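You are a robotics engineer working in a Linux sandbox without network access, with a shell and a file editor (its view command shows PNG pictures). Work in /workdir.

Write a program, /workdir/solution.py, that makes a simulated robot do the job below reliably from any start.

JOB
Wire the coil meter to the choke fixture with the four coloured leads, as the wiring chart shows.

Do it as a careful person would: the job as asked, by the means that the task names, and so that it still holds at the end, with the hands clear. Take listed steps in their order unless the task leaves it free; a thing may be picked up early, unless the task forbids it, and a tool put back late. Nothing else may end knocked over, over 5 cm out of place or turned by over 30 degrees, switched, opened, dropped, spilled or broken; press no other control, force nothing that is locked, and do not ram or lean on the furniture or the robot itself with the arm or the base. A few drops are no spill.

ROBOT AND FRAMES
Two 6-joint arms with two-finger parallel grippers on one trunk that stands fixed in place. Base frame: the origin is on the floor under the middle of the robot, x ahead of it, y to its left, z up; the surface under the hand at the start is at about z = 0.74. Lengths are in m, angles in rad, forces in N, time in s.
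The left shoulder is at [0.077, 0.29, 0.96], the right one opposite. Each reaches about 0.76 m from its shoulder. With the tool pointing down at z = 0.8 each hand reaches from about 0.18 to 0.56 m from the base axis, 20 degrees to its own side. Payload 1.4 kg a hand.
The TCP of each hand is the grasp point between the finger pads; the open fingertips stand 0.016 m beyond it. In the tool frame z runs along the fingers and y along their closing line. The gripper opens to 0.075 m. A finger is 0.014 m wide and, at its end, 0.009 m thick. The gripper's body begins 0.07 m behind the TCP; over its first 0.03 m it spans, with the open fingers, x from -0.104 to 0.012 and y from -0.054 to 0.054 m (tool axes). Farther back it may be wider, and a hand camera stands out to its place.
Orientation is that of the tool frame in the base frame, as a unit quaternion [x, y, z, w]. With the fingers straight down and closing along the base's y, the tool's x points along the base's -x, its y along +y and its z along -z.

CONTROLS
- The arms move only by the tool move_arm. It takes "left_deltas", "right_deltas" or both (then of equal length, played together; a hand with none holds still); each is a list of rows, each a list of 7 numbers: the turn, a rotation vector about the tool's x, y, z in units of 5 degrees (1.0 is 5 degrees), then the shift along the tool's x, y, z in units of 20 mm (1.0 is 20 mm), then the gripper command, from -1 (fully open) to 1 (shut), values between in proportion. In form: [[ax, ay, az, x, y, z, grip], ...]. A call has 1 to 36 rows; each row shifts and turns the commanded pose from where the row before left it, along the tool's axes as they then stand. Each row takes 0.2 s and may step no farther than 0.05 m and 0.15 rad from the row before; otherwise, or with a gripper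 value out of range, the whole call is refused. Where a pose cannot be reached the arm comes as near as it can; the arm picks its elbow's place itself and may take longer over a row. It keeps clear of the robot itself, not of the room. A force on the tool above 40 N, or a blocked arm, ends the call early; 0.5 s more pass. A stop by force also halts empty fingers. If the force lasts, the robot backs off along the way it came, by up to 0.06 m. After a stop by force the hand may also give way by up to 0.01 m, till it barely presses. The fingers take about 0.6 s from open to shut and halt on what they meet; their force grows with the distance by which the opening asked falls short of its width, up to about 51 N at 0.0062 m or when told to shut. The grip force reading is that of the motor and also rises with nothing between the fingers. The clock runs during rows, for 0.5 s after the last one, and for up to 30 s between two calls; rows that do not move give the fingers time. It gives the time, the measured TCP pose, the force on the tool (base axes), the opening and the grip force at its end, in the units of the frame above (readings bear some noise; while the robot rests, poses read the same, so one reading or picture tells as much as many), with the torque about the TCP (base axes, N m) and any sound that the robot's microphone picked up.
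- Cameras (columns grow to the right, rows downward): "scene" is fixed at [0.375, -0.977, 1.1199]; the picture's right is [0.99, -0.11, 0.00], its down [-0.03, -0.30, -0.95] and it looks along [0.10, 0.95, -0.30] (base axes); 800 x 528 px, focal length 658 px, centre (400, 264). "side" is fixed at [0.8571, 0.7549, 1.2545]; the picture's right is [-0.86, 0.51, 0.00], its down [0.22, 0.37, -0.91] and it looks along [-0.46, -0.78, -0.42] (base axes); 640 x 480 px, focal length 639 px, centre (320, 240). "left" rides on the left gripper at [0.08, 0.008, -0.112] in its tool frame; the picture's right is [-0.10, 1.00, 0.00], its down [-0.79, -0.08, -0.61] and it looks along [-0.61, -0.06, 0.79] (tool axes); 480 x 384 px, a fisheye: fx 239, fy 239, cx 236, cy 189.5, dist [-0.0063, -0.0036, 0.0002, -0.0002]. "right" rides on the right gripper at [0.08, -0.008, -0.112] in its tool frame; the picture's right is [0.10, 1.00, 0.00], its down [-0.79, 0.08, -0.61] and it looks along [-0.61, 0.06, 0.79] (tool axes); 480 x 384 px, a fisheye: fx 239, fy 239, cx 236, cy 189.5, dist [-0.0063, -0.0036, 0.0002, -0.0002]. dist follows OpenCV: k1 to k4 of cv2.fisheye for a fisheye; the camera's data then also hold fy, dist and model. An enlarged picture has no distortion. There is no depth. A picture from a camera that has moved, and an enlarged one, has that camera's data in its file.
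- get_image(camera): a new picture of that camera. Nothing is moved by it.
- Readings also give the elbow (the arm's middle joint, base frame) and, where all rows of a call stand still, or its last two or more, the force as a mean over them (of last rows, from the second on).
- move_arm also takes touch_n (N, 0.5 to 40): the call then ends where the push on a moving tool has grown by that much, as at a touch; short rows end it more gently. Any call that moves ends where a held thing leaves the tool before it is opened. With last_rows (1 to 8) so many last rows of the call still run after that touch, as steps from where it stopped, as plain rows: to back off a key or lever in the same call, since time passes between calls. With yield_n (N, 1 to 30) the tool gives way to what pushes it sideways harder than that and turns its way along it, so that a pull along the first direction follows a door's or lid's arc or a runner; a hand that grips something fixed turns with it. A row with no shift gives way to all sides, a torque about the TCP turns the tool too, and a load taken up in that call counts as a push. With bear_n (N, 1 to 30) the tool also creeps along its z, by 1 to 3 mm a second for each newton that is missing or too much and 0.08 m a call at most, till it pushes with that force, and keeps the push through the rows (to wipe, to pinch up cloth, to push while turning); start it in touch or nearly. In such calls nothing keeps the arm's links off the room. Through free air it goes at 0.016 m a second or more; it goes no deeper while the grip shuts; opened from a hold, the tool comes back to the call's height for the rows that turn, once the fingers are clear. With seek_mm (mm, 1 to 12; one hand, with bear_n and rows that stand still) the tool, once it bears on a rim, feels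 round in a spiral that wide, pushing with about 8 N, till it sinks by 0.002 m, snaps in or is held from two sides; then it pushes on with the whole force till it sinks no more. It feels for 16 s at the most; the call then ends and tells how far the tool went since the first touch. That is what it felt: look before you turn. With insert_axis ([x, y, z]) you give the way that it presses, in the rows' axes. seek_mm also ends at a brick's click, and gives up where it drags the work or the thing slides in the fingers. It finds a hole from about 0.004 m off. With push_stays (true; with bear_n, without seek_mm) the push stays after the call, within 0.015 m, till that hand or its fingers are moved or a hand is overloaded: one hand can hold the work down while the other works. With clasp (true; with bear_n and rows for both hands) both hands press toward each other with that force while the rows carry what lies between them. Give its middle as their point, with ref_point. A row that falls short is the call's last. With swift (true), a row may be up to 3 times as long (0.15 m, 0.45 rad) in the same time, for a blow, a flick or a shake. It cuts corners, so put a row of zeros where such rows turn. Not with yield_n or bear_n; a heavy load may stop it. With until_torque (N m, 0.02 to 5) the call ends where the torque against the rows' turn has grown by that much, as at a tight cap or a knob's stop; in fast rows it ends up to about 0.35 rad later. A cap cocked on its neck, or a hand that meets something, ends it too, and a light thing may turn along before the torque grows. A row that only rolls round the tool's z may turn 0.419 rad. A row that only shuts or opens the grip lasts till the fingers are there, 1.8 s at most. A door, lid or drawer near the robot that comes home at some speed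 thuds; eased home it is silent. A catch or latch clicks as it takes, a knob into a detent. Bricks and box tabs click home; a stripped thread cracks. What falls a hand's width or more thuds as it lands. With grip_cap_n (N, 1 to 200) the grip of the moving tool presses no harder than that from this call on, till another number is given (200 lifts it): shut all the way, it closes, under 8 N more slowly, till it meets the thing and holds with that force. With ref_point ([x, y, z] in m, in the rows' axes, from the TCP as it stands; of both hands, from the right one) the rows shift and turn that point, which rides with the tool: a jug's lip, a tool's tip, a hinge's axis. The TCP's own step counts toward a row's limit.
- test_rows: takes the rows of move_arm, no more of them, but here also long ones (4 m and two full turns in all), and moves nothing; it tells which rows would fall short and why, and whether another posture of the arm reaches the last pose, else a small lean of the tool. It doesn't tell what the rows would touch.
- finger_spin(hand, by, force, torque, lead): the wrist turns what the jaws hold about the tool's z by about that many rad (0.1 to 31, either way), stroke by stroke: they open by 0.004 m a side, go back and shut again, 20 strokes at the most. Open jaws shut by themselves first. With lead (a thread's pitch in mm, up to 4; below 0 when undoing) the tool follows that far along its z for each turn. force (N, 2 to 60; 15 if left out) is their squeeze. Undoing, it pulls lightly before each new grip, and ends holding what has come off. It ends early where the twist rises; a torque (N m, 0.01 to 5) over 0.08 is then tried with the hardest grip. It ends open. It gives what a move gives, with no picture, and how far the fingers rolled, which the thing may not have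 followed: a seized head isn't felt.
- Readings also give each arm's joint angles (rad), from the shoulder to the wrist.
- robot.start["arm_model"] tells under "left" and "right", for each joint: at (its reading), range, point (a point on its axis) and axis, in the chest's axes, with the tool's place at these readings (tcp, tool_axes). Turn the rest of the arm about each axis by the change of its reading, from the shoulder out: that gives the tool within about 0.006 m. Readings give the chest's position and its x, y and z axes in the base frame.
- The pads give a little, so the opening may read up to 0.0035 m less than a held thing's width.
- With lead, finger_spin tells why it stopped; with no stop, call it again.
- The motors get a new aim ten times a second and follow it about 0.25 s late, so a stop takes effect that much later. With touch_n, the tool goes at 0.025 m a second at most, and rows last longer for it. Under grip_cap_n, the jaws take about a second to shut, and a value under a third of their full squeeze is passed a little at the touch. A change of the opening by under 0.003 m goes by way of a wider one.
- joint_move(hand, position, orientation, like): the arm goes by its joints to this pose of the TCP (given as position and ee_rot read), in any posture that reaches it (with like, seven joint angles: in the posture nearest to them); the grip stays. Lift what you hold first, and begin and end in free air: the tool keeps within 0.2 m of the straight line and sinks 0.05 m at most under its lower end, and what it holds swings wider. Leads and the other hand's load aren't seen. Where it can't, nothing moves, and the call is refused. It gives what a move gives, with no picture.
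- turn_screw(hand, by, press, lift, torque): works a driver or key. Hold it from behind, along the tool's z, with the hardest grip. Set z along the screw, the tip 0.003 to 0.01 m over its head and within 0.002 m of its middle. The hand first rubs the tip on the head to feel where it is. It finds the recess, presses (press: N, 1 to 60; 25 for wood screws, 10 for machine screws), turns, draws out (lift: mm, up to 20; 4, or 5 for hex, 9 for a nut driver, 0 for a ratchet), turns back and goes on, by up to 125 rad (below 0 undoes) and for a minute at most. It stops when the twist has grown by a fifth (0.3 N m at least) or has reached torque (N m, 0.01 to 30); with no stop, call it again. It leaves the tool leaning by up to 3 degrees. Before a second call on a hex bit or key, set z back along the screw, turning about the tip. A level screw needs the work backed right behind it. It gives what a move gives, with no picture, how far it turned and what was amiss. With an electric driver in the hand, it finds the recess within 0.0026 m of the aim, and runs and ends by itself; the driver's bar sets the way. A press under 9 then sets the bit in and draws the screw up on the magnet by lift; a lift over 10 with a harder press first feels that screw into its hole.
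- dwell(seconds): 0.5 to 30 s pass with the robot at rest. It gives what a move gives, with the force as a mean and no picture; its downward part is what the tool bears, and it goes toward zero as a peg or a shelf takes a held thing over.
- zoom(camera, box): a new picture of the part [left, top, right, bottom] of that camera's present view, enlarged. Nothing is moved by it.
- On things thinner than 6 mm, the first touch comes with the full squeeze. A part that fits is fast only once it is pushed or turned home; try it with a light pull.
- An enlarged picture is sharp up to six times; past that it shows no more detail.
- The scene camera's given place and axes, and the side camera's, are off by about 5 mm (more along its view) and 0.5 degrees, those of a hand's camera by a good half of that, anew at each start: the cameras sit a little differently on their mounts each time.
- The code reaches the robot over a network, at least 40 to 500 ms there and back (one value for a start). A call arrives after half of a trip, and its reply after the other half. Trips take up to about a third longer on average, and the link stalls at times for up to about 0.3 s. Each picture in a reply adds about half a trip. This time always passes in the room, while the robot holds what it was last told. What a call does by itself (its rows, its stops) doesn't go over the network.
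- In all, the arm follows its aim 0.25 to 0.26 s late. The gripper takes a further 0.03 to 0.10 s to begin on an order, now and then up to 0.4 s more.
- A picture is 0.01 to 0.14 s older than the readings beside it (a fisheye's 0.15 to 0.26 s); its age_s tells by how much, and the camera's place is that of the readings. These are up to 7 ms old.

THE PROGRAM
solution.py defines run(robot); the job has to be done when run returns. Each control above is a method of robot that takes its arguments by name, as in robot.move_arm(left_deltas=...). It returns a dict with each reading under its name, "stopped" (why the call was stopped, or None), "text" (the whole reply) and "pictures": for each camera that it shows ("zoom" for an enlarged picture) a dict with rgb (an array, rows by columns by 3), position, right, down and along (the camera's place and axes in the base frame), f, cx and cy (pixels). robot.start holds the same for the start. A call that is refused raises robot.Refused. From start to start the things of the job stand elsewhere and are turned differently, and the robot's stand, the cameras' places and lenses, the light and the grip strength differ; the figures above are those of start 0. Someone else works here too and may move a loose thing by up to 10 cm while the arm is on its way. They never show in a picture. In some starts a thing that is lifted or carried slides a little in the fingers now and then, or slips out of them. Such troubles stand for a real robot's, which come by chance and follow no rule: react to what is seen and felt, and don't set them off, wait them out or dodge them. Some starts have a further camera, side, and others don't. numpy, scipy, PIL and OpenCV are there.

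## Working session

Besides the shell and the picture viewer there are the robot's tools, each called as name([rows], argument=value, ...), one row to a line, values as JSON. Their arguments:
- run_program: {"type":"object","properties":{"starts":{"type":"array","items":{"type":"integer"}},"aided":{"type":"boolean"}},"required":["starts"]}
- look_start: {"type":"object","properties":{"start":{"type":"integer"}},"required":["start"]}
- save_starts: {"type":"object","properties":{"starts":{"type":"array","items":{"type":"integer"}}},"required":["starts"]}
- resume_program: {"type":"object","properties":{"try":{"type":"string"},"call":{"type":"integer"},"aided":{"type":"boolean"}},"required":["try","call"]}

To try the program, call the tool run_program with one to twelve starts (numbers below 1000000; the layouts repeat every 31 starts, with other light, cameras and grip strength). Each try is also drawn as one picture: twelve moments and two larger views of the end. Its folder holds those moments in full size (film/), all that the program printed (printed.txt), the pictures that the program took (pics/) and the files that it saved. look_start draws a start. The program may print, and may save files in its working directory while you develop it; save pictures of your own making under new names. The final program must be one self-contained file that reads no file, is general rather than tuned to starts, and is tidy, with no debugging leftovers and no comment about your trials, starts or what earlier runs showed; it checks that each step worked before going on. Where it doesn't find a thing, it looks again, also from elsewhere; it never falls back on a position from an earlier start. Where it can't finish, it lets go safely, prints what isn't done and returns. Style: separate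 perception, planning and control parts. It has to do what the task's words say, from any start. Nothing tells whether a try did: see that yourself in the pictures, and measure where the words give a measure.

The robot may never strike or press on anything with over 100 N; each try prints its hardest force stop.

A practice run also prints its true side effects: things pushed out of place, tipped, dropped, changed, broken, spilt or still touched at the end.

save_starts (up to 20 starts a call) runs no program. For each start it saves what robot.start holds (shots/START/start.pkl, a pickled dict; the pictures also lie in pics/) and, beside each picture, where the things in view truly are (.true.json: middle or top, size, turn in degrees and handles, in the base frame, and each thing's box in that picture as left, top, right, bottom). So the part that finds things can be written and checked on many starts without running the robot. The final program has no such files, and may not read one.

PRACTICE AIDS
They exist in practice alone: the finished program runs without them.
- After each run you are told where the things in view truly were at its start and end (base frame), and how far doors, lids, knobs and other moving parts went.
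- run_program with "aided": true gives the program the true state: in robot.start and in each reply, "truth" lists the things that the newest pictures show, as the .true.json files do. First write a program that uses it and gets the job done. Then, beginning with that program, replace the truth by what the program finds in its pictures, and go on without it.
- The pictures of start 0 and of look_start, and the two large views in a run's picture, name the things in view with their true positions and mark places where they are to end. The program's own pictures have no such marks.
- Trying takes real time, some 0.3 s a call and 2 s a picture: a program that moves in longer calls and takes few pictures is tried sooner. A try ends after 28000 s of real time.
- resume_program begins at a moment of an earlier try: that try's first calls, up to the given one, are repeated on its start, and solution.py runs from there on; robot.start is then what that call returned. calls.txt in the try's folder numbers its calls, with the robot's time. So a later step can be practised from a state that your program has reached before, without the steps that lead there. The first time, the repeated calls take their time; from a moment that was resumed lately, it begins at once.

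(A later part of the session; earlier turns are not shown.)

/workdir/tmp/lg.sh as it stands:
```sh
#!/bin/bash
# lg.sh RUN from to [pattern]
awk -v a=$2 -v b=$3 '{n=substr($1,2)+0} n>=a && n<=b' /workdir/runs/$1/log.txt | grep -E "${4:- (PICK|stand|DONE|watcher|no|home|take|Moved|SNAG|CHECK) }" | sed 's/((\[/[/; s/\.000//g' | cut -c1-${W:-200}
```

```bash
cd /workdir; cat src/p55_grips.py src/p80_job.py
```

```text
# ======================================================================
# Planning: taking, turning over and plugging in
# ======================================================================
# A lying plug is best taken with the fingers leaning towards its pin, so that a turn of the wrist
# stands it upright. One that is held more squarely is swivelled upright in a light grip, with its
# tip in the socket. It is pushed in until it stands by itself; a steeper grip then presses it home.

TIP_MARGIN = 0.0013
FIRST_STOP, SEATED_GAP = 0.004, 0.0018
STAND_FORCE, HOME_FORCE, UNPLUG_FORCE, STEADYING_FORCE, MOST_PULL = 5.5, 18.0, 11.0, 8.0, 16.0
SWIVEL_SQUEEZE, FULL_SQUEEZE = 4, 200
BOX_FRICTION = 14.0
PASSING_OPENING = 0.026
JOINT_STIFFNESS = np.array([80.0, 80.0, 80.0, 10.0, 10.0, 10.0])

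# aside is how far the middle of the fingers is beside the plug, to take in a second one.
Grip = namedtuple("Grip", "tilt reversed aside", defaults=(False, 0.0))
PLUGGING_GRIP, SQUARE_GRIP = Grip(np.radians(-32)), Grip(0.0)
DIRECT_GRIPS = [PLUGGING_GRIP, Grip(np.radians(-12)), SQUARE_GRIP]
MOVING_GRIPS = [Grip(np.radians(tilt), reverse) for reverse in (False, True)
                for tilt in (0, 12, -12, 24, 34)]
Bench = namedtuple("Bench", "front right left")

# What bears on where a loose plug is laid: its socket, the socket that has the lead's other end
# (or None), the points of its cable, the poses that have not helped so far, and the bench.
Errand = namedtuple("Errand", "socket mate cable used bench")

# An arm takes a tracked plug with a grip. If spot is given it lays the plug there, and either
# swivels it to the square grip (regrip) or leaves it to be taken anew. With a length it takes
# the cable instead, that far behind the plug.
Pick = namedtuple("Pick", "arm track grip spot regrip length", defaults=(0.0,))


def grip_pose(plug, grip, lift=0.0):
    """The tool's pose on a lying plug, with the fingertips by lift above what it lies on."""
    axes = tool_axes(heading(plug.R[:, 2]) + (0 if grip.reversed else np.pi), grip.tilt)
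    height = lift + TIP_MARGIN + FINGER_HALF * abs(np.sin(grip.tilt))
    return Pose(plug.apply([height - PLUG_RADIUS, grip.aside, 0]) - FINGERTIP * axes[:, 2], axes)


def held_pose(grip):
    """Where a plug sits in the hand with a grip."""
    plug = lying_plug(np.zeros(3), 0)
    return grip_pose(plug, grip).inverse() @ plug


def slant(held):
    """How far a held plug is from the angle that it has in the plugging grip."""
    return np.arctan2(held.R[0, 2], held.R[2, 2]) - np.pi / 2 - PLUGGING_GRIP.tilt


def straightened(held):
    """A held plug swivelled so as to have no slant, unless the wrist can make up for it."""
    turn = slant(held) if slant(held) > 0.05 else 0
    return held.turned(rotation([0, -turn, 0]), held.apply([0, 0, -0.7 * FINGER_HALF]))


def plugging_pose(socket, azimuth, held, height):
    """The tool's pose, turned as for plugging in, that has a held plug's tip this high over a socket."""
    tool = upright_plug(socket, azimuth, 0) @ straightened(held).inverse()
    return tool.shifted(socket + height * UP - tip_of(tool @ held))


def loaded(arm, q, point, force):
    """How much farther the soft joints have to be sent to push with a force at a point."""
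    return arm.chain.jacobian(q, point)[:3].T @ force / JOINT_STIFFNESS


def can_press(arm, room, tool, point, force, direction=-UP, opening=PASSING_OPENING):
    """Whether the arm reaches a pose, and the farther pose that makes it push, with room to spare."""
    if not arm.reaches(tool) or room.clearance(tool, opening) < 0.002:
        return False
    q = arm.chain.angles(tool)
    farther = arm.chain.pose(q + loaded(arm, q, point, force * direction))
    return arm.reaches(farther, 0.02) and room.clearance(farther, 0.013, [Room.TRUNK]) > 0.008


def homing_pose(arm, room, socket, azimuth):
    """The steepest grip on a standing plug that can press it home."""
    for tilt in np.radians([20, 26, 32, 38, 44]):
        axes = tool_axes(azimuth, tilt)
        tool = Pose(socket + (FIRST_STOP + PLUG_HALF - 0.001) * UP - FINGERTIP * axes[:, 2], axes)
        if can_press(arm, room, tool, socket, HOME_FORCE):
            return tool
    return None


def can_plug(arm, room, socket, azimuth, held):
    """Whether an arm can set a held plug on a socket from this direction, and push it in."""
    stages = (held, -0.003), (straightened(held), FIRST_STOP - PIN_LENGTH)
    return (all(can_press(arm, room, plugging_pose(socket, azimuth, *stage), socket, STAND_FORCE) for stage in stages)
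            and arm.reaches(plugging_pose(socket, azimuth, held, 0.03)))


def plugging_azimuth(arm, room, box, socket, held):
    """The direction from which an arm best brings a held plug to a socket; None if it cannot."""
    square, outward = heading(box.R[:, 0]), arm.outward(socket)
    azimuths = sorted(square + np.radians(np.arange(-50, 51, 5)),
                      key=lambda a: (a - square) ** 2 + 0.6 * (a - outward) ** 2)
    return next((azimuth for azimuth in azimuths if can_plug(arm, room, socket, azimuth, held)
                 and homing_pose(arm, room, socket, azimuth)), None)


def can_take(arm, room, plug, grip, slack=0.0):
    """Whether an arm can set its fingers round a plug; slack is room to spare."""
    tool, more = grip_pose(plug, grip, 0.008), 2 * abs(grip.aside)
    others = [block for block in room.lying if all(
        np.linalg.norm(block.pose.p - plug.apply([0, y, 0])) > 0.01 + more for y in (0, 2 * grip.aside))]
    return (all(arm.reaches(tool.shifted(up * UP), 0.03 + 5 * slack) for up in (-0.008, 0.02))
            and room.clearance(tool, 0.024 + more, [room.TRUNK, room.back, *room.boxes, *room.standing])
            > 0.003 + slack
            and (not others or room.clearance(grip_pose(plug, grip), 0.018 + more, others) > 0.5 * slack))


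def taking_pose(arm, room, track, grip, slack, most_skew=0.3):
    """A plug's pose, turned as little as lets an arm take it (the fingers square it up); or None."""
    skews = sorted(0.07 * np.arange(-7, 8), key=abs)
    poses = (lying_plug(track.pose.p, heading(track.pose.R[:, 2]) + skew)
             for skew in skews if abs(skew) <= most_skew)
    return next((plug for plug in poses if can_take(arm, room, plug, grip, slack)), None)


def in_the_open(arms, room, track):
    """Whether a plug lies on the bench where some arm could take it, but for other plugs."""
    room = copy.copy(room)
    room.lying = []
    return track.pose.p[2] < BENCH + 0.02 and any(
        taking_pose(arm, room, track, grip, 0.003) for grip in [*MOVING_GRIPS, PLUGGING_GRIP] for arm in arms)


def laying_spots(room, errand, plug, margin=0.03):
    """Free places on the bench for a plug: those clear of cables first, and the nearest first.

    The cable is springy, so the plug should keep its heading or else point away from it.
    """
    def turns_from(direction):
        return np.arccos(np.clip(np.sum(pins * unit(direction * [1, 1, 0]), axis=1), -1, 1))

    bench = errand.bench
    others = [block for block in room.lying if np.linalg.norm(block.pose.p - plug.p) > 0.01]
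    x, y, turn = (v.ravel() for v in np.meshgrid(np.arange(bench.front + 0.01 + margin, 0.48, 0.015),
                                                 np.arange(bench.right, bench.left, 0.03),
                                                 np.radians(np.arange(-75, 76, 15))))
    places = np.column_stack([x, y, np.full(len(x), BENCH + PLUG_RADIUS)])
    pins = -np.column_stack([np.cos(turn), np.sin(turn), 0 * turn])
    free = np.all([room.distances(places + along * pins, others + room.boxes) > margin
                   for along in (0.025, -0.015)], axis=0)
    if errand.mate is not None:
        free &= np.linalg.norm(places - errand.mate, axis=1) < 0.36
    for used in errand.used:
        free &= (np.linalg.norm(places - used.p, axis=1) > 0.055) | (turns_from(used.R[:, 2]) > 0.6)
    cable = np.vstack([plug.apply([0, 0, -0.1]), errand.cable[np.linalg.norm(errand.cable - plug.p, axis=1) < 0.2]])
    costs = (np.linalg.norm(places - plug.p, axis=1) + 0.4 * np.linalg.norm(places - errand.socket, axis=1)
             + 0.05 * np.abs(turn) + 0.07 * turns_from(plug.R[:, 2]) + 0.06 * turns_from(places - cable.mean(axis=0)))
    crossed = []
    for k in np.flatnonzero(free)[np.argsort(costs[free])]:
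        spot = lying_plug(places[k], np.pi + turn[k])
        if room.cables_at(spot, 0.035, 0.04, 0.025):
            crossed.append(spot)
        else:
            yield spot
    yield from crossed


def possible_picks(arms, room, box, errand, tracks):
    """Ways to get one of some plugs ready for a socket on a box, the most direct first."""
    @functools.cache
    def pluggers(grip):
        return [arm for arm in arms if plugging_azimuth(arm, room, box, errand.socket, held_pose(grip)) is not None]

    tracks = sorted(tracks, key=lambda track: np.linalg.norm(track.pose.p - errand.socket))
    for grip, track in itertools.product(DIRECT_GRIPS, tracks):
        for arm in pluggers(grip):
            plug = taking_pose(arm, room, track, grip, 0.003)
            if plug and (grip is SQUARE_GRIP or not room.cables_at(plug, 0.012, 0.03, 0.018)):
                yield Pick(arm, track, grip, None, False)
    last = SQUARE_GRIP if pluggers(SQUARE_GRIP) else PLUGGING_GRIP
    for regrip, track in itertools.product((True, False) if last is SQUARE_GRIP else (False,), tracks):
        holds = [(arm, grip) for grip in MOVING_GRIPS for arm in (pluggers(last) if regrip else arms)
                 if not (regrip and (grip.reversed or grip.tilt <= 0)) and taking_pose(arm, room, track, grip, 0.002)]
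        for spot in laying_spots(room, errand, levelled(track.pose)):
            if not holds:
                break
            takers = [arm for arm in pluggers(last) if can_take(arm, room, spot, last, 0.006 if regrip else 0.02)]
            for arm, grip in list(holds):
                if (arm in takers if regrip else takers) and can_take(arm, room, spot, grip, 0.005):
                    holds.remove((arm, grip))
                    yield Pick(arm, track, grip, spot, regrip)


def run_in(arm, room, tool, direction):
    """Poses by which a hand sinks to a pose along a direction, so that a cable trails behind."""
    for run in (0.09, 0.06, 0.03, 0):
        way = [tool.shifted(up * UP - share * run * direction)
               for share, up in ((1, 0.045), (0.5, 0.018), (0, 0.008))]
        if all(arm.reaches(pose, 0.02) and room.clearance(pose, 0.013) > 0.008 for pose in way[:2]):
            break
    return way


def steadying_pose(arm, room, box, other):
    """A pose with the shut fingertips on a box's front, far to this arm's side and clear of the other hand."""
    for aside, tilt, share in itertools.product((0.085, 0.054, 0.018), np.radians([25, 35, 45]), (1, 0.6)):
        point = box.apply([0.8 * LABEL_X, arm.sign * aside, 0])
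        axes = tool_axes(share * arm.outward(point), tilt)
        tool = Pose(point + FINGER_HALF * np.sin(tilt) * UP - FINGERTIP * axes[:, 2], axes)
        apart = min(hands_apart(tool.shifted(up * UP), other) for up in (0, 0.08))
        if apart > 0.045 and can_press(arm, room, tool.shifted(0.005 * UP), point, STEADYING_FORCE):
            return tool
    return None


def side_spot(arm, room, errand, grip):
    """A spot well beside the boxes, on an arm's side, at which to lay a whole lead out; or None."""
    edge = max(arm.sign * block.pose.p[1] for block in room.boxes) + BOX_HALF
    aim = lying_plug([errand.bench.front + 0.1, arm.sign * (edge + 0.25), BENCH], np.pi)
    spots = laying_spots(room, errand._replace(socket=aim.p, cable=np.zeros((0, 3)), used=[]), aim)
    return next((spot for spot in itertools.islice(spots, 1500)
                 if all(can_take(arm, room, spot, each, 0.01) for each in (grip, SQUARE_GRIP))), None)


def hoisting_picks(arms, room, errand, tracks):
    """Ways to take a lead by one of some plugs in order to hoist it."""
    grips = sorted(MOVING_GRIPS, key=lambda grip: (grip.reversed, abs(grip.tilt - 0.33)))
    for arm, track, grip in itertools.product(arms, tracks, grips):
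        spot = taking_pose(arm, room, track, grip, 0.003) and side_spot(arm, room, errand, grip)
        if spot:
            yield Pick(arm, track, grip, spot, False)


def hoisting_path(arm, start, anchor, mate, front, onward):
    """Joint angles that raise a lead over the anchor, where it leaves a box, and lay it out again.

    Pulled straight up, the lead takes the box's weight off itself and does not drag it along.
    The wrist rolls so that the pull cannot swivel the plug in the fingers. The free end comes
    down well behind the bench's front.
    """
    offset = (anchor - start.p) * [1, 1, 0]
    places = [anchor - 0.025 * unit(offset) + rise * UP for rise in (0.14, 0.25, 0.35, 0.45, 0.6)]
    places += [np.array([front + behind, onward[-1].p[1] - inside * arm.sign, BENCH + rise])
               for behind, inside, rise in ((0.16, 0.06, 0.6), (0.27, 0.04, 0.25))]
    poses = [start, start.shifted(0.3 * offset + 0.07 * UP)]
    for place in places:
        roll = rotation(arm.sign * min(5 * (place[2] - BENCH - 0.14), 1.5) * UP)
        leans = (Pose(place, tool_axes(arm.outward(place), tilt) @ roll) for tilt in np.arange(0.4, 1.9, 0.1))
        if mate is None or np.linalg.norm(place - mate) < 0.47:
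            poses += itertools.islice(filter(arm.reaches, leans), 1)
    return [q for a, b in itertools.pairwise([*poses, *onward]) for q in arm.line(a, b)]


def spreading_picks(arms, room, tracks):
    """Ways to take a plug together with another that lies too close beside it."""
    for track, other in itertools.product(tracks, room.lying):
        _, aside, along = levelled(track.pose).local(other.pose.p)
        if 0.007 < abs(aside) < 0.026 and abs(along) < 0.025:
            for tilt, arm in itertools.product(np.radians([0, 12, -12, 24, 34]), arms):
                if taking_pose(arm, room, track, Grip(tilt, False, aside / 2), 0.002):
                    yield Pick(arm, track, Grip(tilt, False, aside / 2), None, False)


def dragging_picks(arms, room, errand, holds):
    """Ways to take a lead by its cable and lay its plug in the open."""
    for (hold, length), arm, grip in itertools.product(holds, arms, MOVING_GRIPS):
        if can_take(arm, room, hold, grip, 0.004) and not room.cables_at(hold, 0.015, 0.015, 0.018):
            places = (spot.shifted(-length * spot.R[:, 2])
                      for spot in itertools.islice(laying_spots(room, errand, hold, 0.06), 600))
            place = next((place for place in places if can_take(arm, room, place, grip, 0.01)), None)
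            if place:
                yield Pick(arm, expected(hold, [0] * 3, [0, 0]), grip, place, False, length)


def squared(held):
    """A plug's pose in the hand once the closing fingers have squared it up between them."""
    pin = unit(held.R[:, 2] * [1, 0, 1])
    return Pose(held.p * [1, 0, 1], turn_onto(held.R[:, 2], pin) @ held.R)


def box_middle(box):
    return box.apply([(BOX_FRONT + BOX_BACK) / 2, 0, 0])


def misplacement(box, home):
    """How far a box is from where it stood, as a share of what is allowed."""
    return np.hypot(np.linalg.norm(box_middle(box) - box_middle(home)) / 0.05, box.gap(home)[1] / np.radians(30))


def box_pushes(box, home):
    """Pushes on a box's sides that bring it nearer home, the best first: point, direction and length."""
    middle, spread, pushes = box_middle(box), 0.075, []
    for side, share, length in itertools.product(np.arange(4) * np.pi / 2, np.linspace(-0.8, 0.8, 5), (0.015, 0.03)):
        out = bearing(side)
        lever = box.R @ ((out + share * np.cross(UP, out)) * [(BOX_BACK - BOX_FRONT) / 2, BOX_HALF, 0])
        direction = -box.R @ out
        moment = np.cross(lever, direction) / spread
        shift = length / (1 + moment @ moment)
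        moved = box.turned(rotation(shift * moment / spread), middle).shifted(shift * direction)
        pushes.append((misplacement(moved, home), on_bench(middle + lever), direction, length))
    return [push[1:] for push in sorted(pushes, key=lambda push: push[0]) if push[0] < misplacement(box, home) - 0.08]


def pushing_pose(arm, room, point, direction):
    """A pose with the shut fingertips, and nothing else, just before a point low on a box's side; or None."""
    for swing, tilt, lean in itertools.product((0, 0.6, -0.6, 1.2, -1.2), (0.15, 0.45, 0.75), (0.3, 0.55)):
        axes = rotation(lean * np.cross(direction, UP)) @ tool_axes(arm.outward(point) + swing, tilt)
        tool = Pose(point + 0.018 * UP - 0.018 * direction - FINGERTIP * axes[:, 2], axes)
        if (all(can_press(arm, room, tool.shifted(up * UP), point, BOX_FRICTION, direction, 0) for up in (0, 0.05))
                and room.clearance(tool.shifted(-0.01 * UP), 0, room.boxes) > 0.007
                and room.clearance(tool.shifted(0.018 * direction), 0, room.standing) > 0.005):
            return tool
    return None


# ======================================================================
# Control: the job
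# ======================================================================

class Job:
    """The steps of the job."""

    def __init__(self, cell):
        self.cell = cell
        self.failed, self.used, self.misses = [], [], 0
        self.middle = np.mean([cell.estimate.box(kind).p[1] for kind in KINDS])
        self.homes = {colour: np.mean([track.pose.p[1] for track in cell.lying[colour]] or [self.middle])
                      for colour in COLOURS}
        self.order = sorted(COLOURS, key=self.rank)

    def rank(self, colour):
        """Free leads go from the outside in, and leave room for caught ones, whose side goes first."""
        aside = self.homes[colour] - self.middle
        side_waits = not any(aside * (self.homes[other] - self.middle) > 0 for other in self.cell.caught)
        return (side_waits, 1, abs(aside)) if colour in self.cell.caught else (side_waits, 0, -abs(aside))

    def boxes_for(self, colour):
        """The boxes, the one nearer to where a lead first lay first."""
        return sorted(KINDS, key=lambda kind: abs(self.cell.estimate.box(kind).p[1] - self.homes[colour]))

    def hands_for(self, colour):
        """The hands, the one on the side where a lead first lay first."""
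        return sorted(self.cell.hands, key=lambda hand: hand.sign * (self.middle - self.homes[colour]))

    def undone(self):
        return [(colour, kind) for colour in self.order for kind in self.boxes_for(colour)
                if self.cell.standing.get((colour, kind), 1) > SEATED_GAP]

    def errand(self, colour, kind):
        cell = self.cell
        return Errand(cell.socket(colour, kind), cell.mate(colour, kind), cell.cables[colour], self.used, cell.bench)

    def untried(self, picks):
        """The first of some picks that has not failed before; or None."""
        return next((pick for pick in picks if not any(
            (pick.arm, pick.grip) == (old.arm, old.grip)
            and np.linalg.norm(pick.track.pose.p - old.track.pose.p) < 0.012 for old in self.failed)), None)

    def take(self, colour, picks):
        """Grip a plug by the first untried one of some picks: that pick, and its handling if it worked."""
        pick = self.untried(picks)
        if pick is None:
            return None, None
        note("PICK", colour, pick.arm.side, pick.track.pose.p, heading(pick.track.pose.R[:, 2]) * 57.3, round(pick.grip.tilt * 57.3), "rev" * pick.grip.reversed, "regrip" * pick.regrip, pick.spot and (pick.spot.p, heading(pick.spot.R[:, 2]) * 57.3), truth(colour))  # DEV
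        handling = Handling(self.cell, pick.arm, colour)
        if handling.take_cable(pick.track.pose, pick.grip) if pick.length else handling.take(pick.track, pick.grip):
            self.misses = 0
            return pick, handling
        self.failed.append(pick)
        self.misses += 1
        return pick, None

    def draw_out(self, colour, kind, tracks):
        """Lift a lead clear of what holds it, and lay it out in the open; False if there is no way to try."""
        cell, errand, anchor = self.cell, self.errand(colour, kind), self.cell.caught.get(colour)
        note("DRAW", colour, anchor)  # DEV
        if anchor is not None:
            tracks = sorted(tracks, key=lambda track: abs(levelled(track.pose).local(anchor)[1]))
        pick, handling = self.take(colour, hoisting_picks(self.hands_for(colour), cell.room(colour), errand, tracks))
        if handling:
            anchor = on_bench(pick.track.pose.p) if anchor is None else anchor
            if handling.hoist(anchor, errand.mate, pick.spot, pick.grip):
                cell.caught.pop(colour, None)
            elif pick.arm.snagged:
                self.failed.append(pick)
        return pick is not None

    def unplug(self, colour, kind):
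        """Pull a lead's one plugged end out again, and lay the lead out in the open."""
        cell = self.cell
        note("UNPLUG", colour, kind.name, truth(colour))  # DEV
        for hand in self.hands_for(colour):
            plugging = Plugging(cell, hand, colour, kind)
            spot = side_spot(hand, cell.room(colour), self.errand(colour, kind), PLUGGING_GRIP)
            if spot and plugging.come_to():
                if plugging.pull_out():
                    anchor = cell.caught.pop(colour, on_bench(hand.pose.p))
                    Handling(cell, hand, colour).hoist(anchor, None, spot, PLUGGING_GRIP)
                return

    def drag(self, colour, kind, _):
        """Bring a plug into the open by its cable; False if there is no way to try."""
        cell = self.cell
        for track in cell.lying[colour]:
            place = track.pose.apply([0, 0, -0.06])
            hand = next((h for h in cell.hands_near(place) if cell.go_to_see(h, place, 0.3)), None)
            if hand:
                cell.notice_leads(hand.look())
            note("DRAG", colour, track.pose.p, [(h.p, w) for h, w in cable_holds(cell.cables[colour], track.pose.p)])  # DEV
            pick, handling = self.take(colour, dragging_picks(
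                cell.hands_near(place), cell.room(colour), self.errand(colour, kind),
                cable_holds(cell.cables[colour], track.pose.p)))
            if handling:
                cell.forget(colour, track)
                handling.drag(pick.spot, pick.grip, pick.length)
            if pick:
                return True
        return False

    def spread(self, colour, _, tracks):
        """Push a plug and its close neighbour apart; False if there is no way to try."""
        note("SPREAD", colour)  # DEV
        pick, handling = self.take(colour, spreading_picks(self.cell.hands, self.cell.room(colour), tracks))
        if handling:
            handling.spread()
            handling.let_go()
        return pick is not None

    def plug_in(self, handling, kind):
        """Plug in the held plug, or else lay it down in a new way."""
        cell, hand, colour = self.cell, handling.hand, handling.colour
        plugging, origin = Plugging(cell, hand, colour, kind), levelled(hand.pose @ handling.held)
        self.used.append(origin)
        if not (plugging.aim_for(handling.held) and cell.carry(hand, plugging.tool_over(0.035))):
            handling.let_go()
        elif plugging.stand():
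            hand.set_opening(PASSING_OPENING)
            plugging.press_home()
        else:
            hand.glide(hand.pose.shifted(0.03 * UP))
            room, grip = cell.room(colour), Grip(PLUGGING_GRIP.tilt + np.clip(slant(plugging.held), 0, 1))
            spots = laying_spots(room, self.errand(colour, kind), origin)
            handling.set_down(next((spot for spot in spots if can_take(hand, room, spot, grip, 0.008)), origin), grip)
            handling.let_go()
            cell.locate_box(kind, [hand])

    def bring(self, colour, kind, tracks):
        """Take a loose plug to its socket on a box, or a step towards that; False if there is no way to try."""
        cell = self.cell
        pick, handling = self.take(colour, possible_picks(cell.hands, cell.room(colour), cell.estimate.box(kind),
                                                          self.errand(colour, kind), tracks))
        if handling:
            pick.arm.snagged = False
            self.used += [pick.spot] if pick.spot else []
            if pick.spot and not (handling.set_down(pick.spot, pick.grip) and pick.regrip):
                handling.let_go()
            else:
                if pick.regrip:
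                    handling.regrip(pick.grip)
                self.plug_in(handling, kind)
            if pick.arm.snagged:
                culprit = cell.estimate.box(cell.box_near(pick.track.pose.p))
                cell.caught[colour] = nearest_foot(culprit, pick.track.pose.apply([0, 0, -0.1]))
        return pick is not None

    def connect(self, colour, kind):
        """Bring a loose end of a lead into its socket on a box; False if that did not come about.

        The first end goes in only once the second lies where it can be taken afterwards.
        """
        cell = self.cell
        self.failed, self.used, self.misses = [], [], 0
        for count in range(8):
            if (colour, kind) in cell.standing:
                break
            tracks = cell.locate_plugs(colour)
            freeing = [self.spread, self.drag] if count % 2 else [self.drag, self.spread]
            steps = [*freeing, self.bring] if self.misses == 2 else [self.bring, *freeing]
            open_ends = sum(in_the_open(cell.hands, cell.room(colour), track) for track in tracks)
            note("END", colour, kind.name, len(tracks), open_ends)  # DEV
            if colour in cell.caught or (count < 3 and cell.loose_count(colour) == 2 > open_ends):
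                steps.insert(0, self.draw_out)
            if not any(step(colour, kind, tracks) for step in steps):
                break
        note("NOPICK", colour, kind.name, truth(colour)) if (colour, kind) not in self.cell.standing else 0  # DEV
        return (colour, kind) in cell.standing

    def wire(self, colour):
        """Bring both ends of a lead into their sockets; where that fails, lay it out and begin again."""
        cell, kinds = self.cell, self.boxes_for(colour)
        for count in range(3):
            plugged = [kind for kind in kinds if (colour, kind) in cell.standing]
            if count and plugged:
                self.unplug(colour, plugged[0])
            elif count:
                self.draw_out(colour, kinds[0], cell.locate_plugs(colour))
            if all(self.connect(colour, kind) for kind in kinds):
                return

    def press_again(self, colour, kind):
        """Go back to a plug that stands in its socket but is not home."""
        for hand in self.cell.hands_near(self.cell.socket(colour, kind)):
            plugging = Plugging(self.cell, hand, colour, kind)
            if plugging.come_to():
                return plugging.press_home()

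    def work(self):
        """Plug everything in and inspect it, and go over what is amiss again."""
        for _ in range(4):
            for colour, kind in self.undone():
                if (colour, kind) in self.cell.standing:
                    self.press_again(colour, kind)
            for colour in self.order:
                self.wire(colour)
            self.cell.put_back()
            for kind in KINDS:
                self.cell.inspect(kind)
            if not self.undone():
                return


def run(robot):
    robot = Recorder(robot)  # DEV
    cell, job = Cell(robot), None
    try:
        cell.survey()
        resumed(cell, robot)  # DEV
        job = Job(cell)
        dev_job(job)  # DEV
        job.work()
    except (CannotFinish, robot.Refused) as trouble:
        print("Stopped early:", trouble)
    for hand in cell.hands:
        if hand.opening == 0:
            hand.set_opening(PASSING_OPENING)
        if hand in cell.unparked:
            cell.park(hand)
    if job is None:
        print("Not done: no lead is plugged in.")
    for colour, kind in job.undone() if job else ():
        print(f"Not done: the {colour} lead is not home in socket "
              f"{kind.sockets[cell.wiring[colour][kind]]} of the {kind.name}.")
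    print("cpu", int(time.process_time()))  # DEV
```

```bash
cd /workdir; cat src/p60_hand.py src/p50_room.py src/p90_dev.py
```

```text
# ======================================================================
# Control: one hand
# ======================================================================

class Hand(Arm):
    """An arm with its gripper and camera; it makes up for the sag and friction of its joints."""

    PLAY = 1e-3 * np.array([2, 3, 3, 4, 3, 3])
    WIDE, FREE_STRAIN, SNAG_STRAIN = 0.075, 0.015, 0.024

    def __init__(self, robot, side, estimate):
        start = robot.start
        chest = Pose(start["chest position"], nearest_rotation(np.transpose(start["chest axes"])))
        super().__init__(side, Chain(start["arm_model"][side], chest), estimate)
        self.robot = robot
        self.read(start)
        estimate.add_arm(side, self.chain, self.reading)
        self.aim, self.sag, self.free_sag, self.sense = self.reading, *np.zeros((3, 6))
        self.opening, self.snagged, self.unsure = self.WIDE, False, False
        self.lens = View(start["pictures"][side])
        self.mount = self.pose.inverse() @ self.lens.pose

    def read(self, reply):
        axes, self.reply = Rotation.from_quat(reply[self.side + "_ee_rot"]).as_matrix(), reply
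        self.reading = self.chain.angles(Pose(reply[self.side + "_position"], axes))
        self.width = reply[self.side + "_grip_width"]
        self.force = np.array(reply[self.side + "_force"])

    @property
    def angles(self):
        return self.reading + self.offsets

    @property
    def pose(self):
        return self.chain.pose(self.angles)

    @property
    def holds_plug(self):
        return self.opening == 0 and self.width > 1.3 * PLUG_RADIUS

    @property
    def fingers(self):
        return Fingers(self.pose, self.width)

    @property
    def lag(self):
        """How far each joint falls short of its command, beyond its known sag and play."""
        return self.aim - self.reading - self.PLAY * self.sense - self.sag

    @property
    def strain(self):
        """How far something holds the hand back from where it was sent."""
        return float(np.linalg.norm(self.chain.jacobian(self.angles, self.pose.p)[:3] @ self.lag))

    def look(self, point=None, span=None):
        """A picture from this hand, or an enlarged one of the span around a point."""
        self.lens.pose = self.pose @ self.mount
        if point is None:
            picture = self.robot.get_image(camera=self.side)["pictures"][self.side]
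        else:
            picture = enlarged(self.robot, self.side, self.lens, self.lens.project(point),
                               span * self.lens.scale_at(point))
        view = View(picture)
        view.pose = self.lens.pose
        record(self, view)  # DEV
        return view

    def rows(self, aims, pace):
        """Rows that lead the commanded pose through these joint angles, easing in and out."""
        way = [self.aim]
        for aim in aims:
            way += list(np.linspace(way[-1], aim, 2 + int(np.abs(aim - way[-1]).max() / 0.1))[1:])
        poses = [self.chain.pose(q) for q in way]
        effort = np.cumsum([0] + [max(np.divide(a.gap(b), (0.04, 0.12))) / pace + 1e-6
                                  for a, b in itertools.pairwise(poses)])
        steps = np.array([0.35])
        while steps.sum() < effort[-1]:
            ramp = 0.35 * np.arange(1, len(steps) + 2)
            steps = np.minimum(np.minimum(ramp, ramp[::-1]), 1)
        marks = np.cumsum(steps) / steps.sum() * effort[-1]
        stations = np.transpose([np.interp(marks, effort, joint) for joint in np.transpose(way)])
        poses = [poses[0]] + [self.chain.pose(q) for q in stations]
        return [self.row(a.inverse() @ b) for a, b in itertools.pairwise(poses)]

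    def row(self, step=Pose(np.zeros(3))):
        return [*map(float, np.degrees(rotation_vector(step.R)) / 5), *map(float, step.p / 0.02),
                float(1 - 2 * self.opening / self.WIDE)]

    def play(self, rows, **options):
        """Play rows; False if they were cut short, which also resets the commanded pose."""
        for first in range(0, len(rows), 36):
            reply = self.robot.move_arm(**{self.side + "_deltas": rows[first:first + 36]}, **options)
            self.read(reply)
            note("play", self.side, len(rows), self.pose.p, "strain", self.strain * 1e3, "F", reply[self.side + "_force"], "w", self.width, odd(reply))  # DEV
            if reply["stopped"] or "out of reach" in reply["text"]:
                self.aim, self.sag, self.unsure = self.reading + self.free_sag, self.free_sag, True
                return False
        return True

    def aims(self, path):
        """What to command for a path of true joint angles."""
        aims = []
        for before, q in itertools.pairwise([self.angles, *path]):
            self.sense = np.where(np.abs(q - before) > 0.0012, np.sign(q - before), self.sense)
            aims.append(q - self.offsets + self.sag + self.PLAY * self.sense)
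        return aims

    def send(self, *legs, pace=1.0):
        """Play lists of commanded joint angles, with a short rest after each."""
        rows = []
        for leg in legs:
            leg = np.clip(leg, self.chain.limits[:, 0] + 0.005, self.chain.limits[:, 1] - 0.005)
            rows += self.rows(leg, pace) + [self.row()]
            self.aim = leg[-1]
        return self.play(rows)

    def follow(self, path, pace=1.0, clear=False):
        """Move, and learn from it how far the joints sag here; clear says that the end is in free air.

        After a stop it is not known what the arm was last told, so that is learnt instead.
        """
        arrived, free = self.send(self.aims(path), pace=pace), self.strain < self.FREE_STRAIN
        if arrived and self.unsure:
            self.aim, self.unsure = self.aim - self.lag, not clear
        elif arrived and clear:
            self.sag = self.free_sag = self.sag + self.lag
        elif free:
            self.sag = self.sag + self.lag
        return arrived and free

    def stages(self, path, length):
        """A path cut into pieces over which the hand moves by about this length."""
        way = [q for a, b in itertools.pairwise([self.angles, *path])
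               for q in np.linspace(a, b, 2 + int(np.abs(b - a).max() / 0.04))[1:]]
        places = np.array([self.pose.p] + [self.chain.pose(q).p for q in way])
        covered = np.cumsum(np.linalg.norm(np.diff(places, axis=0), axis=1))
        count = 1 + int(covered[-1] / length)
        ends = np.searchsorted(covered, covered[-1] * np.arange(1, count) / count)
        return [list(piece) for piece in np.split(np.array(way), ends) if len(piece)]

    def carry(self, path, held_back=None, stride=0.075):
        """Follow a path with a lead in short stages; if it holds the hand back, go back again."""
        held_back = held_back or (lambda: self.strain > self.SNAG_STRAIN)
        done, stages, self.snagged = [self.angles], self.stages(path, stride), False
        gripped = self.width
        for stage in stages:
            arrived = self.send(self.aims(stage))
            note("TUG", self.strain * 1e3, self.pose.p, self.force, self.width * 1e3) if stride < 0.07 else 0  # DEV
            if self.width < 0.7 * gripped:
                return False
            done += stage
            landed = stage is stages[-1] and self.force[2] > 1
            if not arrived or (held_back() and not landed):
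                self.snagged = arrived
                note("SNAG", self.strain * 1e3, self.pose.p)  # DEV
                self.go_back(done[-2::-1])
                return False
        if self.strain < self.FREE_STRAIN:
            self.sag = self.sag + self.lag
        return True

    def go_back(self, path):
        """Follow a path that the hand has just come, until it is down again."""
        stops = 0
        for stage in self.stages(path, 0.1):
            stops += not self.send(self.aims(stage))
            if stops == 2 or self.force[2] > 6:
                break

    def glide(self, *goals, pace=0.6):
        """Move in straight lines through some poses."""
        return self.follow([q for a, b in itertools.pairwise([self.pose, *goals])
                            for q in self.line(a, b)], pace)

    def settle(self, goal):
        """Move to a pose just below, with each joint coming to rest from its usual side."""
        q = self.nearest(goal)
        sense = np.where(self.chain.jacobian(q, goal.p)[2] < 0.01, 1, -1)
        aims = self.aims([*self.line(self.pose, self.chain.pose(q - 0.008 * sense)), q])
        if self.send(aims[:-1], aims[-1:], pace=0.6) and self.strain < self.FREE_STRAIN:
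            self.sag = self.sag + self.lag

    def touch_down(self, goal):
        """Lower the hand a little past a pose, and on until it rests lightly on something."""
        for depth in (0.002, 0.006, 0.01):
            self.send(self.aims(self.line(self.pose, goal.shifted(-depth * UP))), pace=0.3)
            if self.pose.p[2] > goal.p[2] - depth + 0.001 and self.force[2] > 1.5:
                return True
        return False

    def press(self, point, stages, rest=None):
        """Push a point down in stages of (depth, force); ease off at the depth rest, if given."""
        poses = [self.pose.shifted(-depth * UP) for depth, _ in stages]
        path = [self.nearest(pose, 0) for pose in poses]
        pushing = [aim + loaded(self, q, point - depth * UP, -force * UP)
                   for aim, q, (depth, force) in zip(self.aims(path), path, stages)]
        eased = [] if rest is None else [self.aims([self.nearest(self.pose.shifted(-rest * UP), 0)])]
        return self.send(pushing, pushing[-1:], *eased, pace=0.25)

    def bear(self, poses, point, force):
        """Move through poses with a force on a point."""
        path = [self.nearest(pose, 0) for pose in poses]
        return self.send([aim + loaded(self, q, point, force) for aim, q in zip(self.aims(path), path)], pace=0.25)

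    def shove(self, point, direction, length):
        """Push on a point, harder and harder, until the hand has gone this far; then come back."""
        start = self.pose
        for share in np.linspace(0.25, 1, 8):
            if (not self.bear([start.shifted(share * length * direction)], point, share * BOX_FRICTION * direction)
                    or (self.pose.p - start.p) @ direction > length - 0.004
                    or np.linalg.norm(self.force) > 1.5 * BOX_FRICTION):
                break
        self.glide(start)

    def swivel(self, poses, point, force):
        """Bear on a held thing with a light grip, so that it turns in the fingers."""
        self.play([self.row()], grip_cap_n=SWIVEL_SQUEEZE)
        self.bear(poses, point, force)
        self.play([self.row()], grip_cap_n=FULL_SQUEEZE)
        self.ease(0)

    def set_opening(self, opening):
        self.opening = opening
        self.play([self.row()])

    def ease(self, opening):
        """Stop bearing on what the hand rests on, and then move the fingers."""
        rows = self.rows([self.reading + self.sag], 1)
        self.aim, self.opening = self.reading + self.sag, opening
        if not self.play(rows + [self.row()]):
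            self.set_opening(opening)


def enlarged(robot, camera, lens, middle, size):
    """The picture of a square of a camera's view, kept within that view."""
    size = int(np.clip(size, 80, min(lens.size) - 2))
    left, top = (int(v) for v in np.clip(middle - size / 2, 0, lens.size - size))
    return robot.zoom(camera=camera, box=[left, top, left + size, top + size])["pictures"]["zoom"]


# ======================================================================
# Planning: room for the hands
# ======================================================================

Block = namedtuple("Block", "pose low high")


def tool_axes(azimuth, tilt):
    """Fingers down and leaning by tilt towards the azimuth, with the camera behind them."""
    return rotation(azimuth * UP) @ rotation([0, -tilt, 0]) @ np.diag([-1.0, 1.0, -1.0])


def hand_shape(opening):
    """Balls that fill out a hand: x, y, z in the tool frame, and radius."""
    balls = []
    for z, rear in np.linspace((FINGERTIP, -FINGER_HALF), (-0.054, -0.095), 11):
        half = finger_profile(z)[0] / 2
        balls += [(x, side * (opening / 2 + half), z - half / 2, half) for side in (-1, 1)
                  for x in np.linspace(rear + half, FINGER_HALF, 2 + int(-rear / 0.012))]
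    balls += [(x, y, -0.085, 0.022) for x in np.linspace(-0.09, 0, 4)
              for y in np.linspace(-0.04, 0.04, 4)]
    balls += [(-0.044, 0, z, 0.04) for z in (-0.12, -0.15, -0.18)]
    balls += [(x, 0, -0.134, 0.016) for x in (0.02, 0.045, 0.07)] + [(0.096, 0, -0.131, 0.024)]
    return np.array(balls)


def hands_apart(tool, other):
    """The gap between two hands."""
    balls = hand_shape(0.03)
    gaps = np.linalg.norm(tool.apply(balls[:, :3])[:, None] - other.apply(balls[:, :3]), axis=2)
    return float(np.min(gaps - balls[:, 3] - balls[:, 3:]))


class Room:
    """What the hands have to keep clear of: trunk, bench, boxes, plugs and the bench's back."""

    TRUNK = Block(Pose(np.zeros(3)), (-1, -0.42, 0), (0.148, 0.42, 0.9))
    TABLE = Block(Pose(np.zeros(3)), (-1, -2, 0), (2, 2, BENCH - 0.006))
    UNEXPLORED = Block(Pose(np.zeros(3)), (0.3, -2, 0), (2, 2, BENCH + 0.11))

    def __init__(self, boxes, standing=(), lying=(), cables=()):
        self.boxes = [Block(pose, low, high) for kind, pose in boxes.items() for low, high in
                      (((BOX_FRONT, -BOX_HALF, BENCH - kind.top), (BOX_BACK, BOX_HALF, 0)),
                       *kind.parts)]
        back = boxes[METER].p[0] + BOX_BACK + 0.025 if METER in boxes else 0.55
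        self.back = Block(Pose([back, 0, BENCH], rotation([0, 0.45, 0])), (0, -2, -1), (1, 2, 1))
        size = np.array([PLUG_RADIUS, PLUG_RADIUS, PLUG_HALF])
        self.standing = [Block(pose, -size - 0.015 * UP, size) for pose in standing]
        self.lying = [Block(pose, -size, size) for pose in lying]
        self.cables = np.reshape(cables, (-1, 3))
        self.blocks = [self.TRUNK, self.TABLE, self.back, *self.boxes, *self.standing]
        if len(boxes) < len(KINDS):
            self.blocks.append(self.UNEXPLORED)

    @staticmethod
    def distances(points, blocks):
        """From each point to the nearest block; negative inside one."""
        nearest = np.full(len(points), np.inf)
        for pose, low, high in blocks:
            local = pose.local(points)
            out = np.maximum(low - local, local - high)
            nearest = np.minimum(nearest, np.linalg.norm(np.maximum(out, 0), axis=1)
                                 + np.minimum(out.max(axis=1), 0))
        return nearest

    def clearance(self, tool, opening, blocks=None):
        """How far a hand is from touching anything."""
        balls = hand_shape(round(opening, 3))
        blocks = self.blocks if blocks is None else blocks
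        return float(np.min(self.distances(tool.apply(balls[:, :3]), blocks) - balls[:, 3]))

    def in_sight(self, eye, point, margin=0.0):
        line = np.linspace(point, point + 0.2 * unit(eye - point), 60)
        return self.distances(line, [self.back, *self.boxes, *self.standing]).min() > margin

    def resting_place(self, eye, ray):
        """Where a plug seen along a ray would lie; None if that is no place for a loose plug."""
        line = np.linspace(eye, eye + ray * (BENCH + PLUG_RADIUS - eye[2]) / ray[2], 200)
        on_box = np.flatnonzero(self.distances(line - PLUG_RADIUS * UP, self.boxes) < 0)
        line = line[:on_box[0] + 1] if len(on_box) else line
        return line[-1] if self.distances(line, [self.TRUNK, self.back]).min() > 0 else None

    def cables_at(self, plug, before, behind, beside):
        """Whether a cable lies within a rectangle around a lying plug."""
        _, y, z = plug.local(self.cables).T
        return bool(np.any((np.abs(y) < beside) & (z < before) & (z > -behind)))


class Arm:
    """An arm as the planner sees it, in true joint angles."""

    ELBOW = (0.5, 2.95)

    def __init__(self, side, chain, estimate):
        self.side, self.chain, self.estimate = side, chain, estimate
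        self.sign = np.sign(chain.points[0, 1])

    @property
    def offsets(self):
        return self.estimate.offsets(self.side)

    def limits(self, margin):
        low = self.chain.limits[:, 0] + np.maximum(self.offsets, 0)
        high = self.chain.limits[:, 1] + np.minimum(self.offsets, 0)
        low[2], high[2] = self.ELBOW
        return low + margin, high - margin

    def nearest(self, pose, margin=0.03):
        return np.clip(self.chain.angles(pose), *self.limits(margin))

    def reaches(self, pose, margin=0.05):
        q, (low, high) = self.chain.angles(pose), self.limits(margin)
        return bool(np.all((low <= q) & (q <= high)))

    def outward(self, point):
        """The heading from the shoulder to a point."""
        return heading(point - self.chain.points[0])

    def line(self, start, goal):
        """Joint angles along the straight way between two poses."""
        distance, angle = start.gap(goal)
        count = 1 + int(max(distance / 0.03, angle / 0.12))
        return [self.nearest(start.towards(goal, (k + 1) / count)) for k in range(count)]

    def raised(self, pose, opening, floor):
        """Joint angles above a pose with all of the hand over a floor, and leaning less."""
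        balls = hand_shape(round(opening, 3))
        lean, q = pose.R[:, 2], self.nearest(pose)
        tilt = angle_between(lean, -UP)
        eased = pose.turned(rotation(unit(np.cross(lean, -UP)) * max(tilt - 0.6, 0)), pose.p)
        for _ in range(4):
            short = floor - np.min(self.chain.pose(q).apply(balls[:, :3])[:, 2] - balls[:, 3])
            if short > 0.004:
                eased = eased.shifted(short * UP)
                q = self.nearest(eased)
        return q

    def route(self, room, start, goal, opening, lowest):
        """Joint angles that lead over everything, and at least as high as lowest, to the goal."""
        best, widest = None, -np.inf
        for floor in np.arange(lowest, BENCH + 0.24, 0.03):
            up, down = (self.raised(pose, opening, floor) for pose in (start, goal))
            count = 2 + int(np.abs(down - up).max() / 0.08)
            margin = min(room.clearance(self.chain.pose(q), opening)
                         for q in np.linspace(up, down, count))
            if margin > widest:
                best, widest = (up, down), margin
            if margin > 0.03:
                break
        up, down = best
        return [*self.line(start, self.chain.pose(up)), down, *self.line(self.chain.pose(down), goal)]

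    def viewpoint(self, room, target, distance, tilts=(10, 20, 30, 0, 40), swing=0.0):
        """A pose from which the hand's camera sees a target clear of the fingers."""
        sight, camera = unit(np.array([-0.3, 0, 0.95])), np.array([0.08, 0, -0.112])
        for back in (0, -0.04, 0.04, 0.08):
            for tilt in np.radians(tilts):
                for share in (0.5, 0, 1):
                    axes = tool_axes(share * self.outward(target) + swing, tilt)
                    pose = Pose(target - axes @ (camera + (distance + back) * sight), axes)
                    if self.reaches(pose) and room.clearance(pose, 0.075) > 0.03:
                        return pose
        return None

    def watching_poses(self, room, socket, azimuth):
        """Poses, high on this arm's side, from which to watch the other hand at a socket."""
        camera = np.array([0.08, 0, -0.112])
        for askew, distance in itertools.product((15, 30, 0, -15, 42, -30), (0.4, 0.46, 0.52)):
            facing = azimuth - self.sign * np.radians(90 - askew)
            eye = socket - distance * bearing(facing) + 0.26 * UP
            if not all(room.in_sight(eye, socket + up * UP, 0.005) for up in (0.015, 0.03)):
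                continue
            poses = (Pose(eye - axes @ camera, axes) for axes in (
                tool_axes(facing + self.sign * ahead, tilt) for ahead in (0.5, 0.25, 0) for tilt in (0.7, 0.85)))
            yield from itertools.islice((pose for pose in poses if self.reaches(pose)
                                         and room.clearance(pose, 0.075) > 0.05), 1)


import time, pickle, sys
np.set_printoptions(precision=3, suppress=True, linewidth=250)
LIMIT = 1000
RESUME = 51
FORCE_UNPLUG = False
TEST_PUT = True
STOP_AFTER = None
DEVSTATE = {"calls": 0, "truth": [], "log": None, "clock": 0}


def _short(x):
    if isinstance(x, (float, np.floating)):
        return f"{x:.3f}" if abs(x) < 2 else f"{x:.1f}"
    if isinstance(x, np.ndarray):
        return "[" + " ".join(f"{v:.3f}" if np.abs(x).max() < 1.3 else f"{v:.1f}" for v in x.ravel()) + "]"
    if isinstance(x, (list, tuple)):
        return "(" + " ".join(map(_short, x)) + ")"
    return str(x)


def note(*a):
    if DEVSTATE["log"] is None:
        DEVSTATE["log"] = open("log.txt", "w")
    print(f"#{DEVSTATE['calls']} {DEVSTATE['clock']:.0f}s", *map(_short, a), file=DEVSTATE["log"], flush=True)


def odd(reply):
    return [l for l in reply["text"].split("\n") if not l.startswith(("left_", "right_", "chest", "clock", "left joints", "right joints", "truth"))] or ""


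def truth(colour):
    return [(np.array(t["centre"]), t.get("yaw"), t.get("tilt")) for t in DEVSTATE["truth"] if t["name"] == colour + " plug"]


def record(hand, view):
    with open("views.pkl", "ab") as f:
        pickle.dump(dict(call=DEVSTATE["calls"], side=hand.side, p=view.pose.p, R=view.pose.R, reading=hand.reading, state=hand.estimate.state.copy(),
                         mount=(hand.mount.p, hand.mount.R), width=hand.width, truth=DEVSTATE["truth"]), f)


class Recorder:
    def __init__(self, robot):
        self._robot, self.start, self.Refused = robot, robot.start, robot.Refused
        self.resumed = "arm_model" not in robot.start or robot.start.get("clock", 0) > 3
        if self.resumed:
            saved = pickle.load(open(f"/workdir/shots/{RESUME}/start.pkl", "rb"))
            self.start = {**saved, **robot.dwell(seconds=0.5)}
            self.start["pictures"] = {**saved["pictures"], **{side: robot.get_image(camera=side)["pictures"][side] for side in ("left", "right")}}

    def __getattr__(self, name):
        def call(**kw):
            reply = getattr(self._robot, name)(**kw)
            DEVSTATE["calls"] += 1
            if DEVSTATE["calls"] == LIMIT:
                raise CannotFinish("dev limit")
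            DEVSTATE["clock"] = reply.get("clock", DEVSTATE["clock"])
            if reply.get("pictures") and "truth" in reply:
                DEVSTATE["truth"] = reply["truth"]
            return reply
        return call


def resumed(cell, robot):
    if robot.resumed:
        for kind in KINDS:
            for colour in COLOURS:
                cell.standing[colour, kind] = 0.004
            cell.inspect(kind)
        for colour in COLOURS:
            if cell.loose_count(colour) < 2:
                cell.caught.pop(colour, None)
            cell.remember(colour, [])
        note("standing", [(c, k.name) for c, k in cell.standing])


def dev_job(job):
    if TEST_PUT and job.cell.estimate.box(METER).p[0] < 0.42:
        cell = job.cell
        case = int(cell.estimate.box(METER).p[1] > 0.13)
        for kind, turn, shift in [((FIXTURE, 0.45, [0.04, -0.01, 0]), (METER, -0.45, [0.035, 0.0, 0])), ((FIXTURE, 0.45, [0.0, 0.02, 0]), (METER, -0.45, [0.03, 0.0, 0]))][case]:
            box = cell.estimate.box(kind)
            cell.disturbed[kind] = box.turned(rotation(turn * UP), box_middle(box)).shifted(shift)
    if FORCE_UNPLUG:
        colour = job.order[0]
        kind = job.boxes_for(colour)[0]
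        if job.connect(colour, kind):
            job.unplug(colour, kind)
    if job.cell.robot.resumed:
        job.homes = {"red": -0.3, "green": -0.4, "blue": 0.3, "yellow": 0.4}
        job.order = ["blue"]
```

```bash
cd /workdir; ls runs | tail -30; ls runs/033_start86 runs/033_start86/film; W=200 tmp/lg.sh 033_start86 0 420 " (PICK|DONE|SNAG|DRAW|caught|END|NOPICK|UNPLUG|HOLD|noticed) " | cut -c1-330
```

```text
025_start6
026_start32
026_start34
026_start40
026_start45
026_start51
026_start55
028_start51
029_start41
029_start53
029_start57
029_start59
030_start62
030_start68
031_start76
031_start88
031_start90
032_start72
033_start103
033_start63
033_start66
033_start67
033_start69
033_start79
033_start81
033_start82
033_start84
033_start85
033_start86
033_start91
runs/033_start86:
calls.txt
film
film.png
log.txt
pics
printed.txt
solution.py
views.pkl

runs/033_start86/film:
00_0s.png
01_59s.png
02_103s.png
03_164s.png
04_262s.png
05_365s.png
06_575s.png
07_750s.png
08_931s.png
09_1148s.png
10_1345s.png
11_1572s.png
#13 21s noticed yellow [0.484 0.538 0.746] 140.1) ([0.457 0.504 0.746] 140.5))
#13 21s noticed blue [0.334 0.319 0.746] 166.8) ([0.344 0.361 0.745] 167.0))
#15 25s noticed yellow [0.488 0.539 0.746] 140.6) ([0.460 0.504 0.746] 140.3))
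#22 43s noticed red [0.324 -0.053 0.746] -174.3) ([0.329 -0.095 0.747] -173.9))
#22 43s noticed yellow [0.545 -0.063 0.800] 176.7))
#22 43s noticed green [0.323 -0.183 0.746] -145.7) ([0.348 -0.219 0.746] -145.5))
#24 46s noticed red [0.325 -0.050 0.746] -174.0))
#24 46s caught {'blue': array([0.476, 0.228, 0.74 ]), 'red': array([ 0.456, -0.076,  0.74 ]), 'green': array([ 0.46 , -0.084,  0.74 ])} [-0.217 -0.624 0.407]
#30 62s noticed yellow [0.486 0.532 0.746] 139.8) ([0.457 0.499 0.747] 139.9))
#31 62s END yellow meter 2 1
#31 62s DRAW yellow None
#31 62s PICK yellow left [0.534 -0.045 0.817] -160.1 34   ([0.382 0.552 0.746] 180.0) [0.491 0.532 0.746] -129.0 90) ([0.464 0.497 0.746] -129.0 90))
#41 92s noticed yellow [0.486 0.532 0.746] 139.5) ([0.458 0.498 0.746] 140.1))
#42 92s END yellow meter 2 2
#42 92s PICK yellow left [0.458 0.498 0.746] 140.1 -32   None [0.491 0.532 0.746] -129.0 90) ([0.464 0.497 0.746] -129.0 90))
#78 155s DONE yellow meter -0.626 [0.498 0.535 0.747] -145.0 90) ([0.503 0.251 0.800] -96.0 1))
#81 163s noticed yellow [0.495 0.533 0.747] 124.3))
#82 163s END yellow fixture 1 1
#82 163s PICK yellow left [0.495 0.533 0.747] 124.6 -32   None [0.498 0.535 0.747] -145.0 90) ([0.503 0.251 0.800] -96.0 1))
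#127 239s DONE yellow fixture 0.046 [0.524 0.055 0.787] -165.0 2) ([0.503 0.251 0.800] -96.0 0))
#130 247s noticed red [0.319 -0.042 0.745] -172.9) ([0.324 -0.085 0.745] -172.5))
#130 247s noticed green [0.341 -0.205 0.745] -145.2) ([0.317 -0.171 0.745] -145.2))
#131 247s END red fixture 2 2
#131 247s DRAW red [0.456 -0.076 0.740]
#131 247s PICK red right [0.323 -0.084 0.744] -172.5 24   ([0.382 -0.348 0.746] 180.0) [0.326 -0.047 0.746] -84.0 90) ([0.331 -0.090 0.747] -83.0 90))
#143 270s HOLD left [0.495 0.081 0.790] [0.494 0.082 0.787] [-1.1 0.0 6.9] 0.088
#178 336s noticed red [0.404 -0.339 0.746] 158.0))
#178 336s noticed green [0.306 -0.203 0.745] -146.9) ([0.294 -0.266 0.744] -115.3) ([0.395 -0.128 0.741] 36.9))
#180 336s END red fixture 2 2
#180 336s PICK red right [0.404 -0.339 0.745] 158.2 -32   None [0.519 -0.373 0.747] -29.0 90) ([0.408 -0.334 0.746] 67.0 90))
#234 429s DONE red fixture -0.717 [0.533 -0.306 0.747] 158.0 90) ([0.518 0.018 0.787] 170.0 1))
#237 437s noticed red [0.527 -0.311 0.745] -111.8))
#238 437s END red meter 1 1
#238 437s PICK red right [0.527 -0.311 0.745] -112.2 0   ([0.367 -0.078 0.746] 180.0) [0.533 -0.306 0.747] 158.0 90) ([0.518 0.018 0.787] 170.0 1))
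#261 474s noticed red [0.371 -0.073 0.745] 168.9))
#262 474s END red meter 1 1
#262 474s PICK red left [0.371 -0.073 0.746] 168.7 0   None [0.369 -0.073 0.749] 76.0 76) ([0.518 0.018 0.787] 170.0 1))
#313 566s DONE red meter 0.326 [0.504 0.287 0.800] 99.0 3) ([0.518 0.018 0.787] 170.0 1))
#316 574s noticed blue [0.345 0.350 0.746] 166.3) ([0.336 0.306 0.746] 162.0))
#317 574s END blue meter 2 2
#317 574s DRAW blue [0.476 0.228 0.740]
#317 574s PICK blue left [0.336 0.306 0.746] 162.1 24   ([0.382 0.552 0.746] 180.0) [0.349 0.354 0.747] -104.0 90) ([0.340 0.310 0.747] -108.0 90))
#330 599s HOLD right [0.472 0.123 0.804] [0.472 0.124 0.799] [0.9 1.1 9.5] 0.092
#367 670s noticed blue [0.391 0.548 0.745] 154.6) ([0.496 0.483 0.745] 168.7))
#369 670s END blue meter 2 2
#369 670s PICK blue left [0.391 0.549 0.746] 154.7 -32   None [0.498 0.483 0.747] 79.0 90) ([0.394 0.548 0.746] 65.0 90))
```

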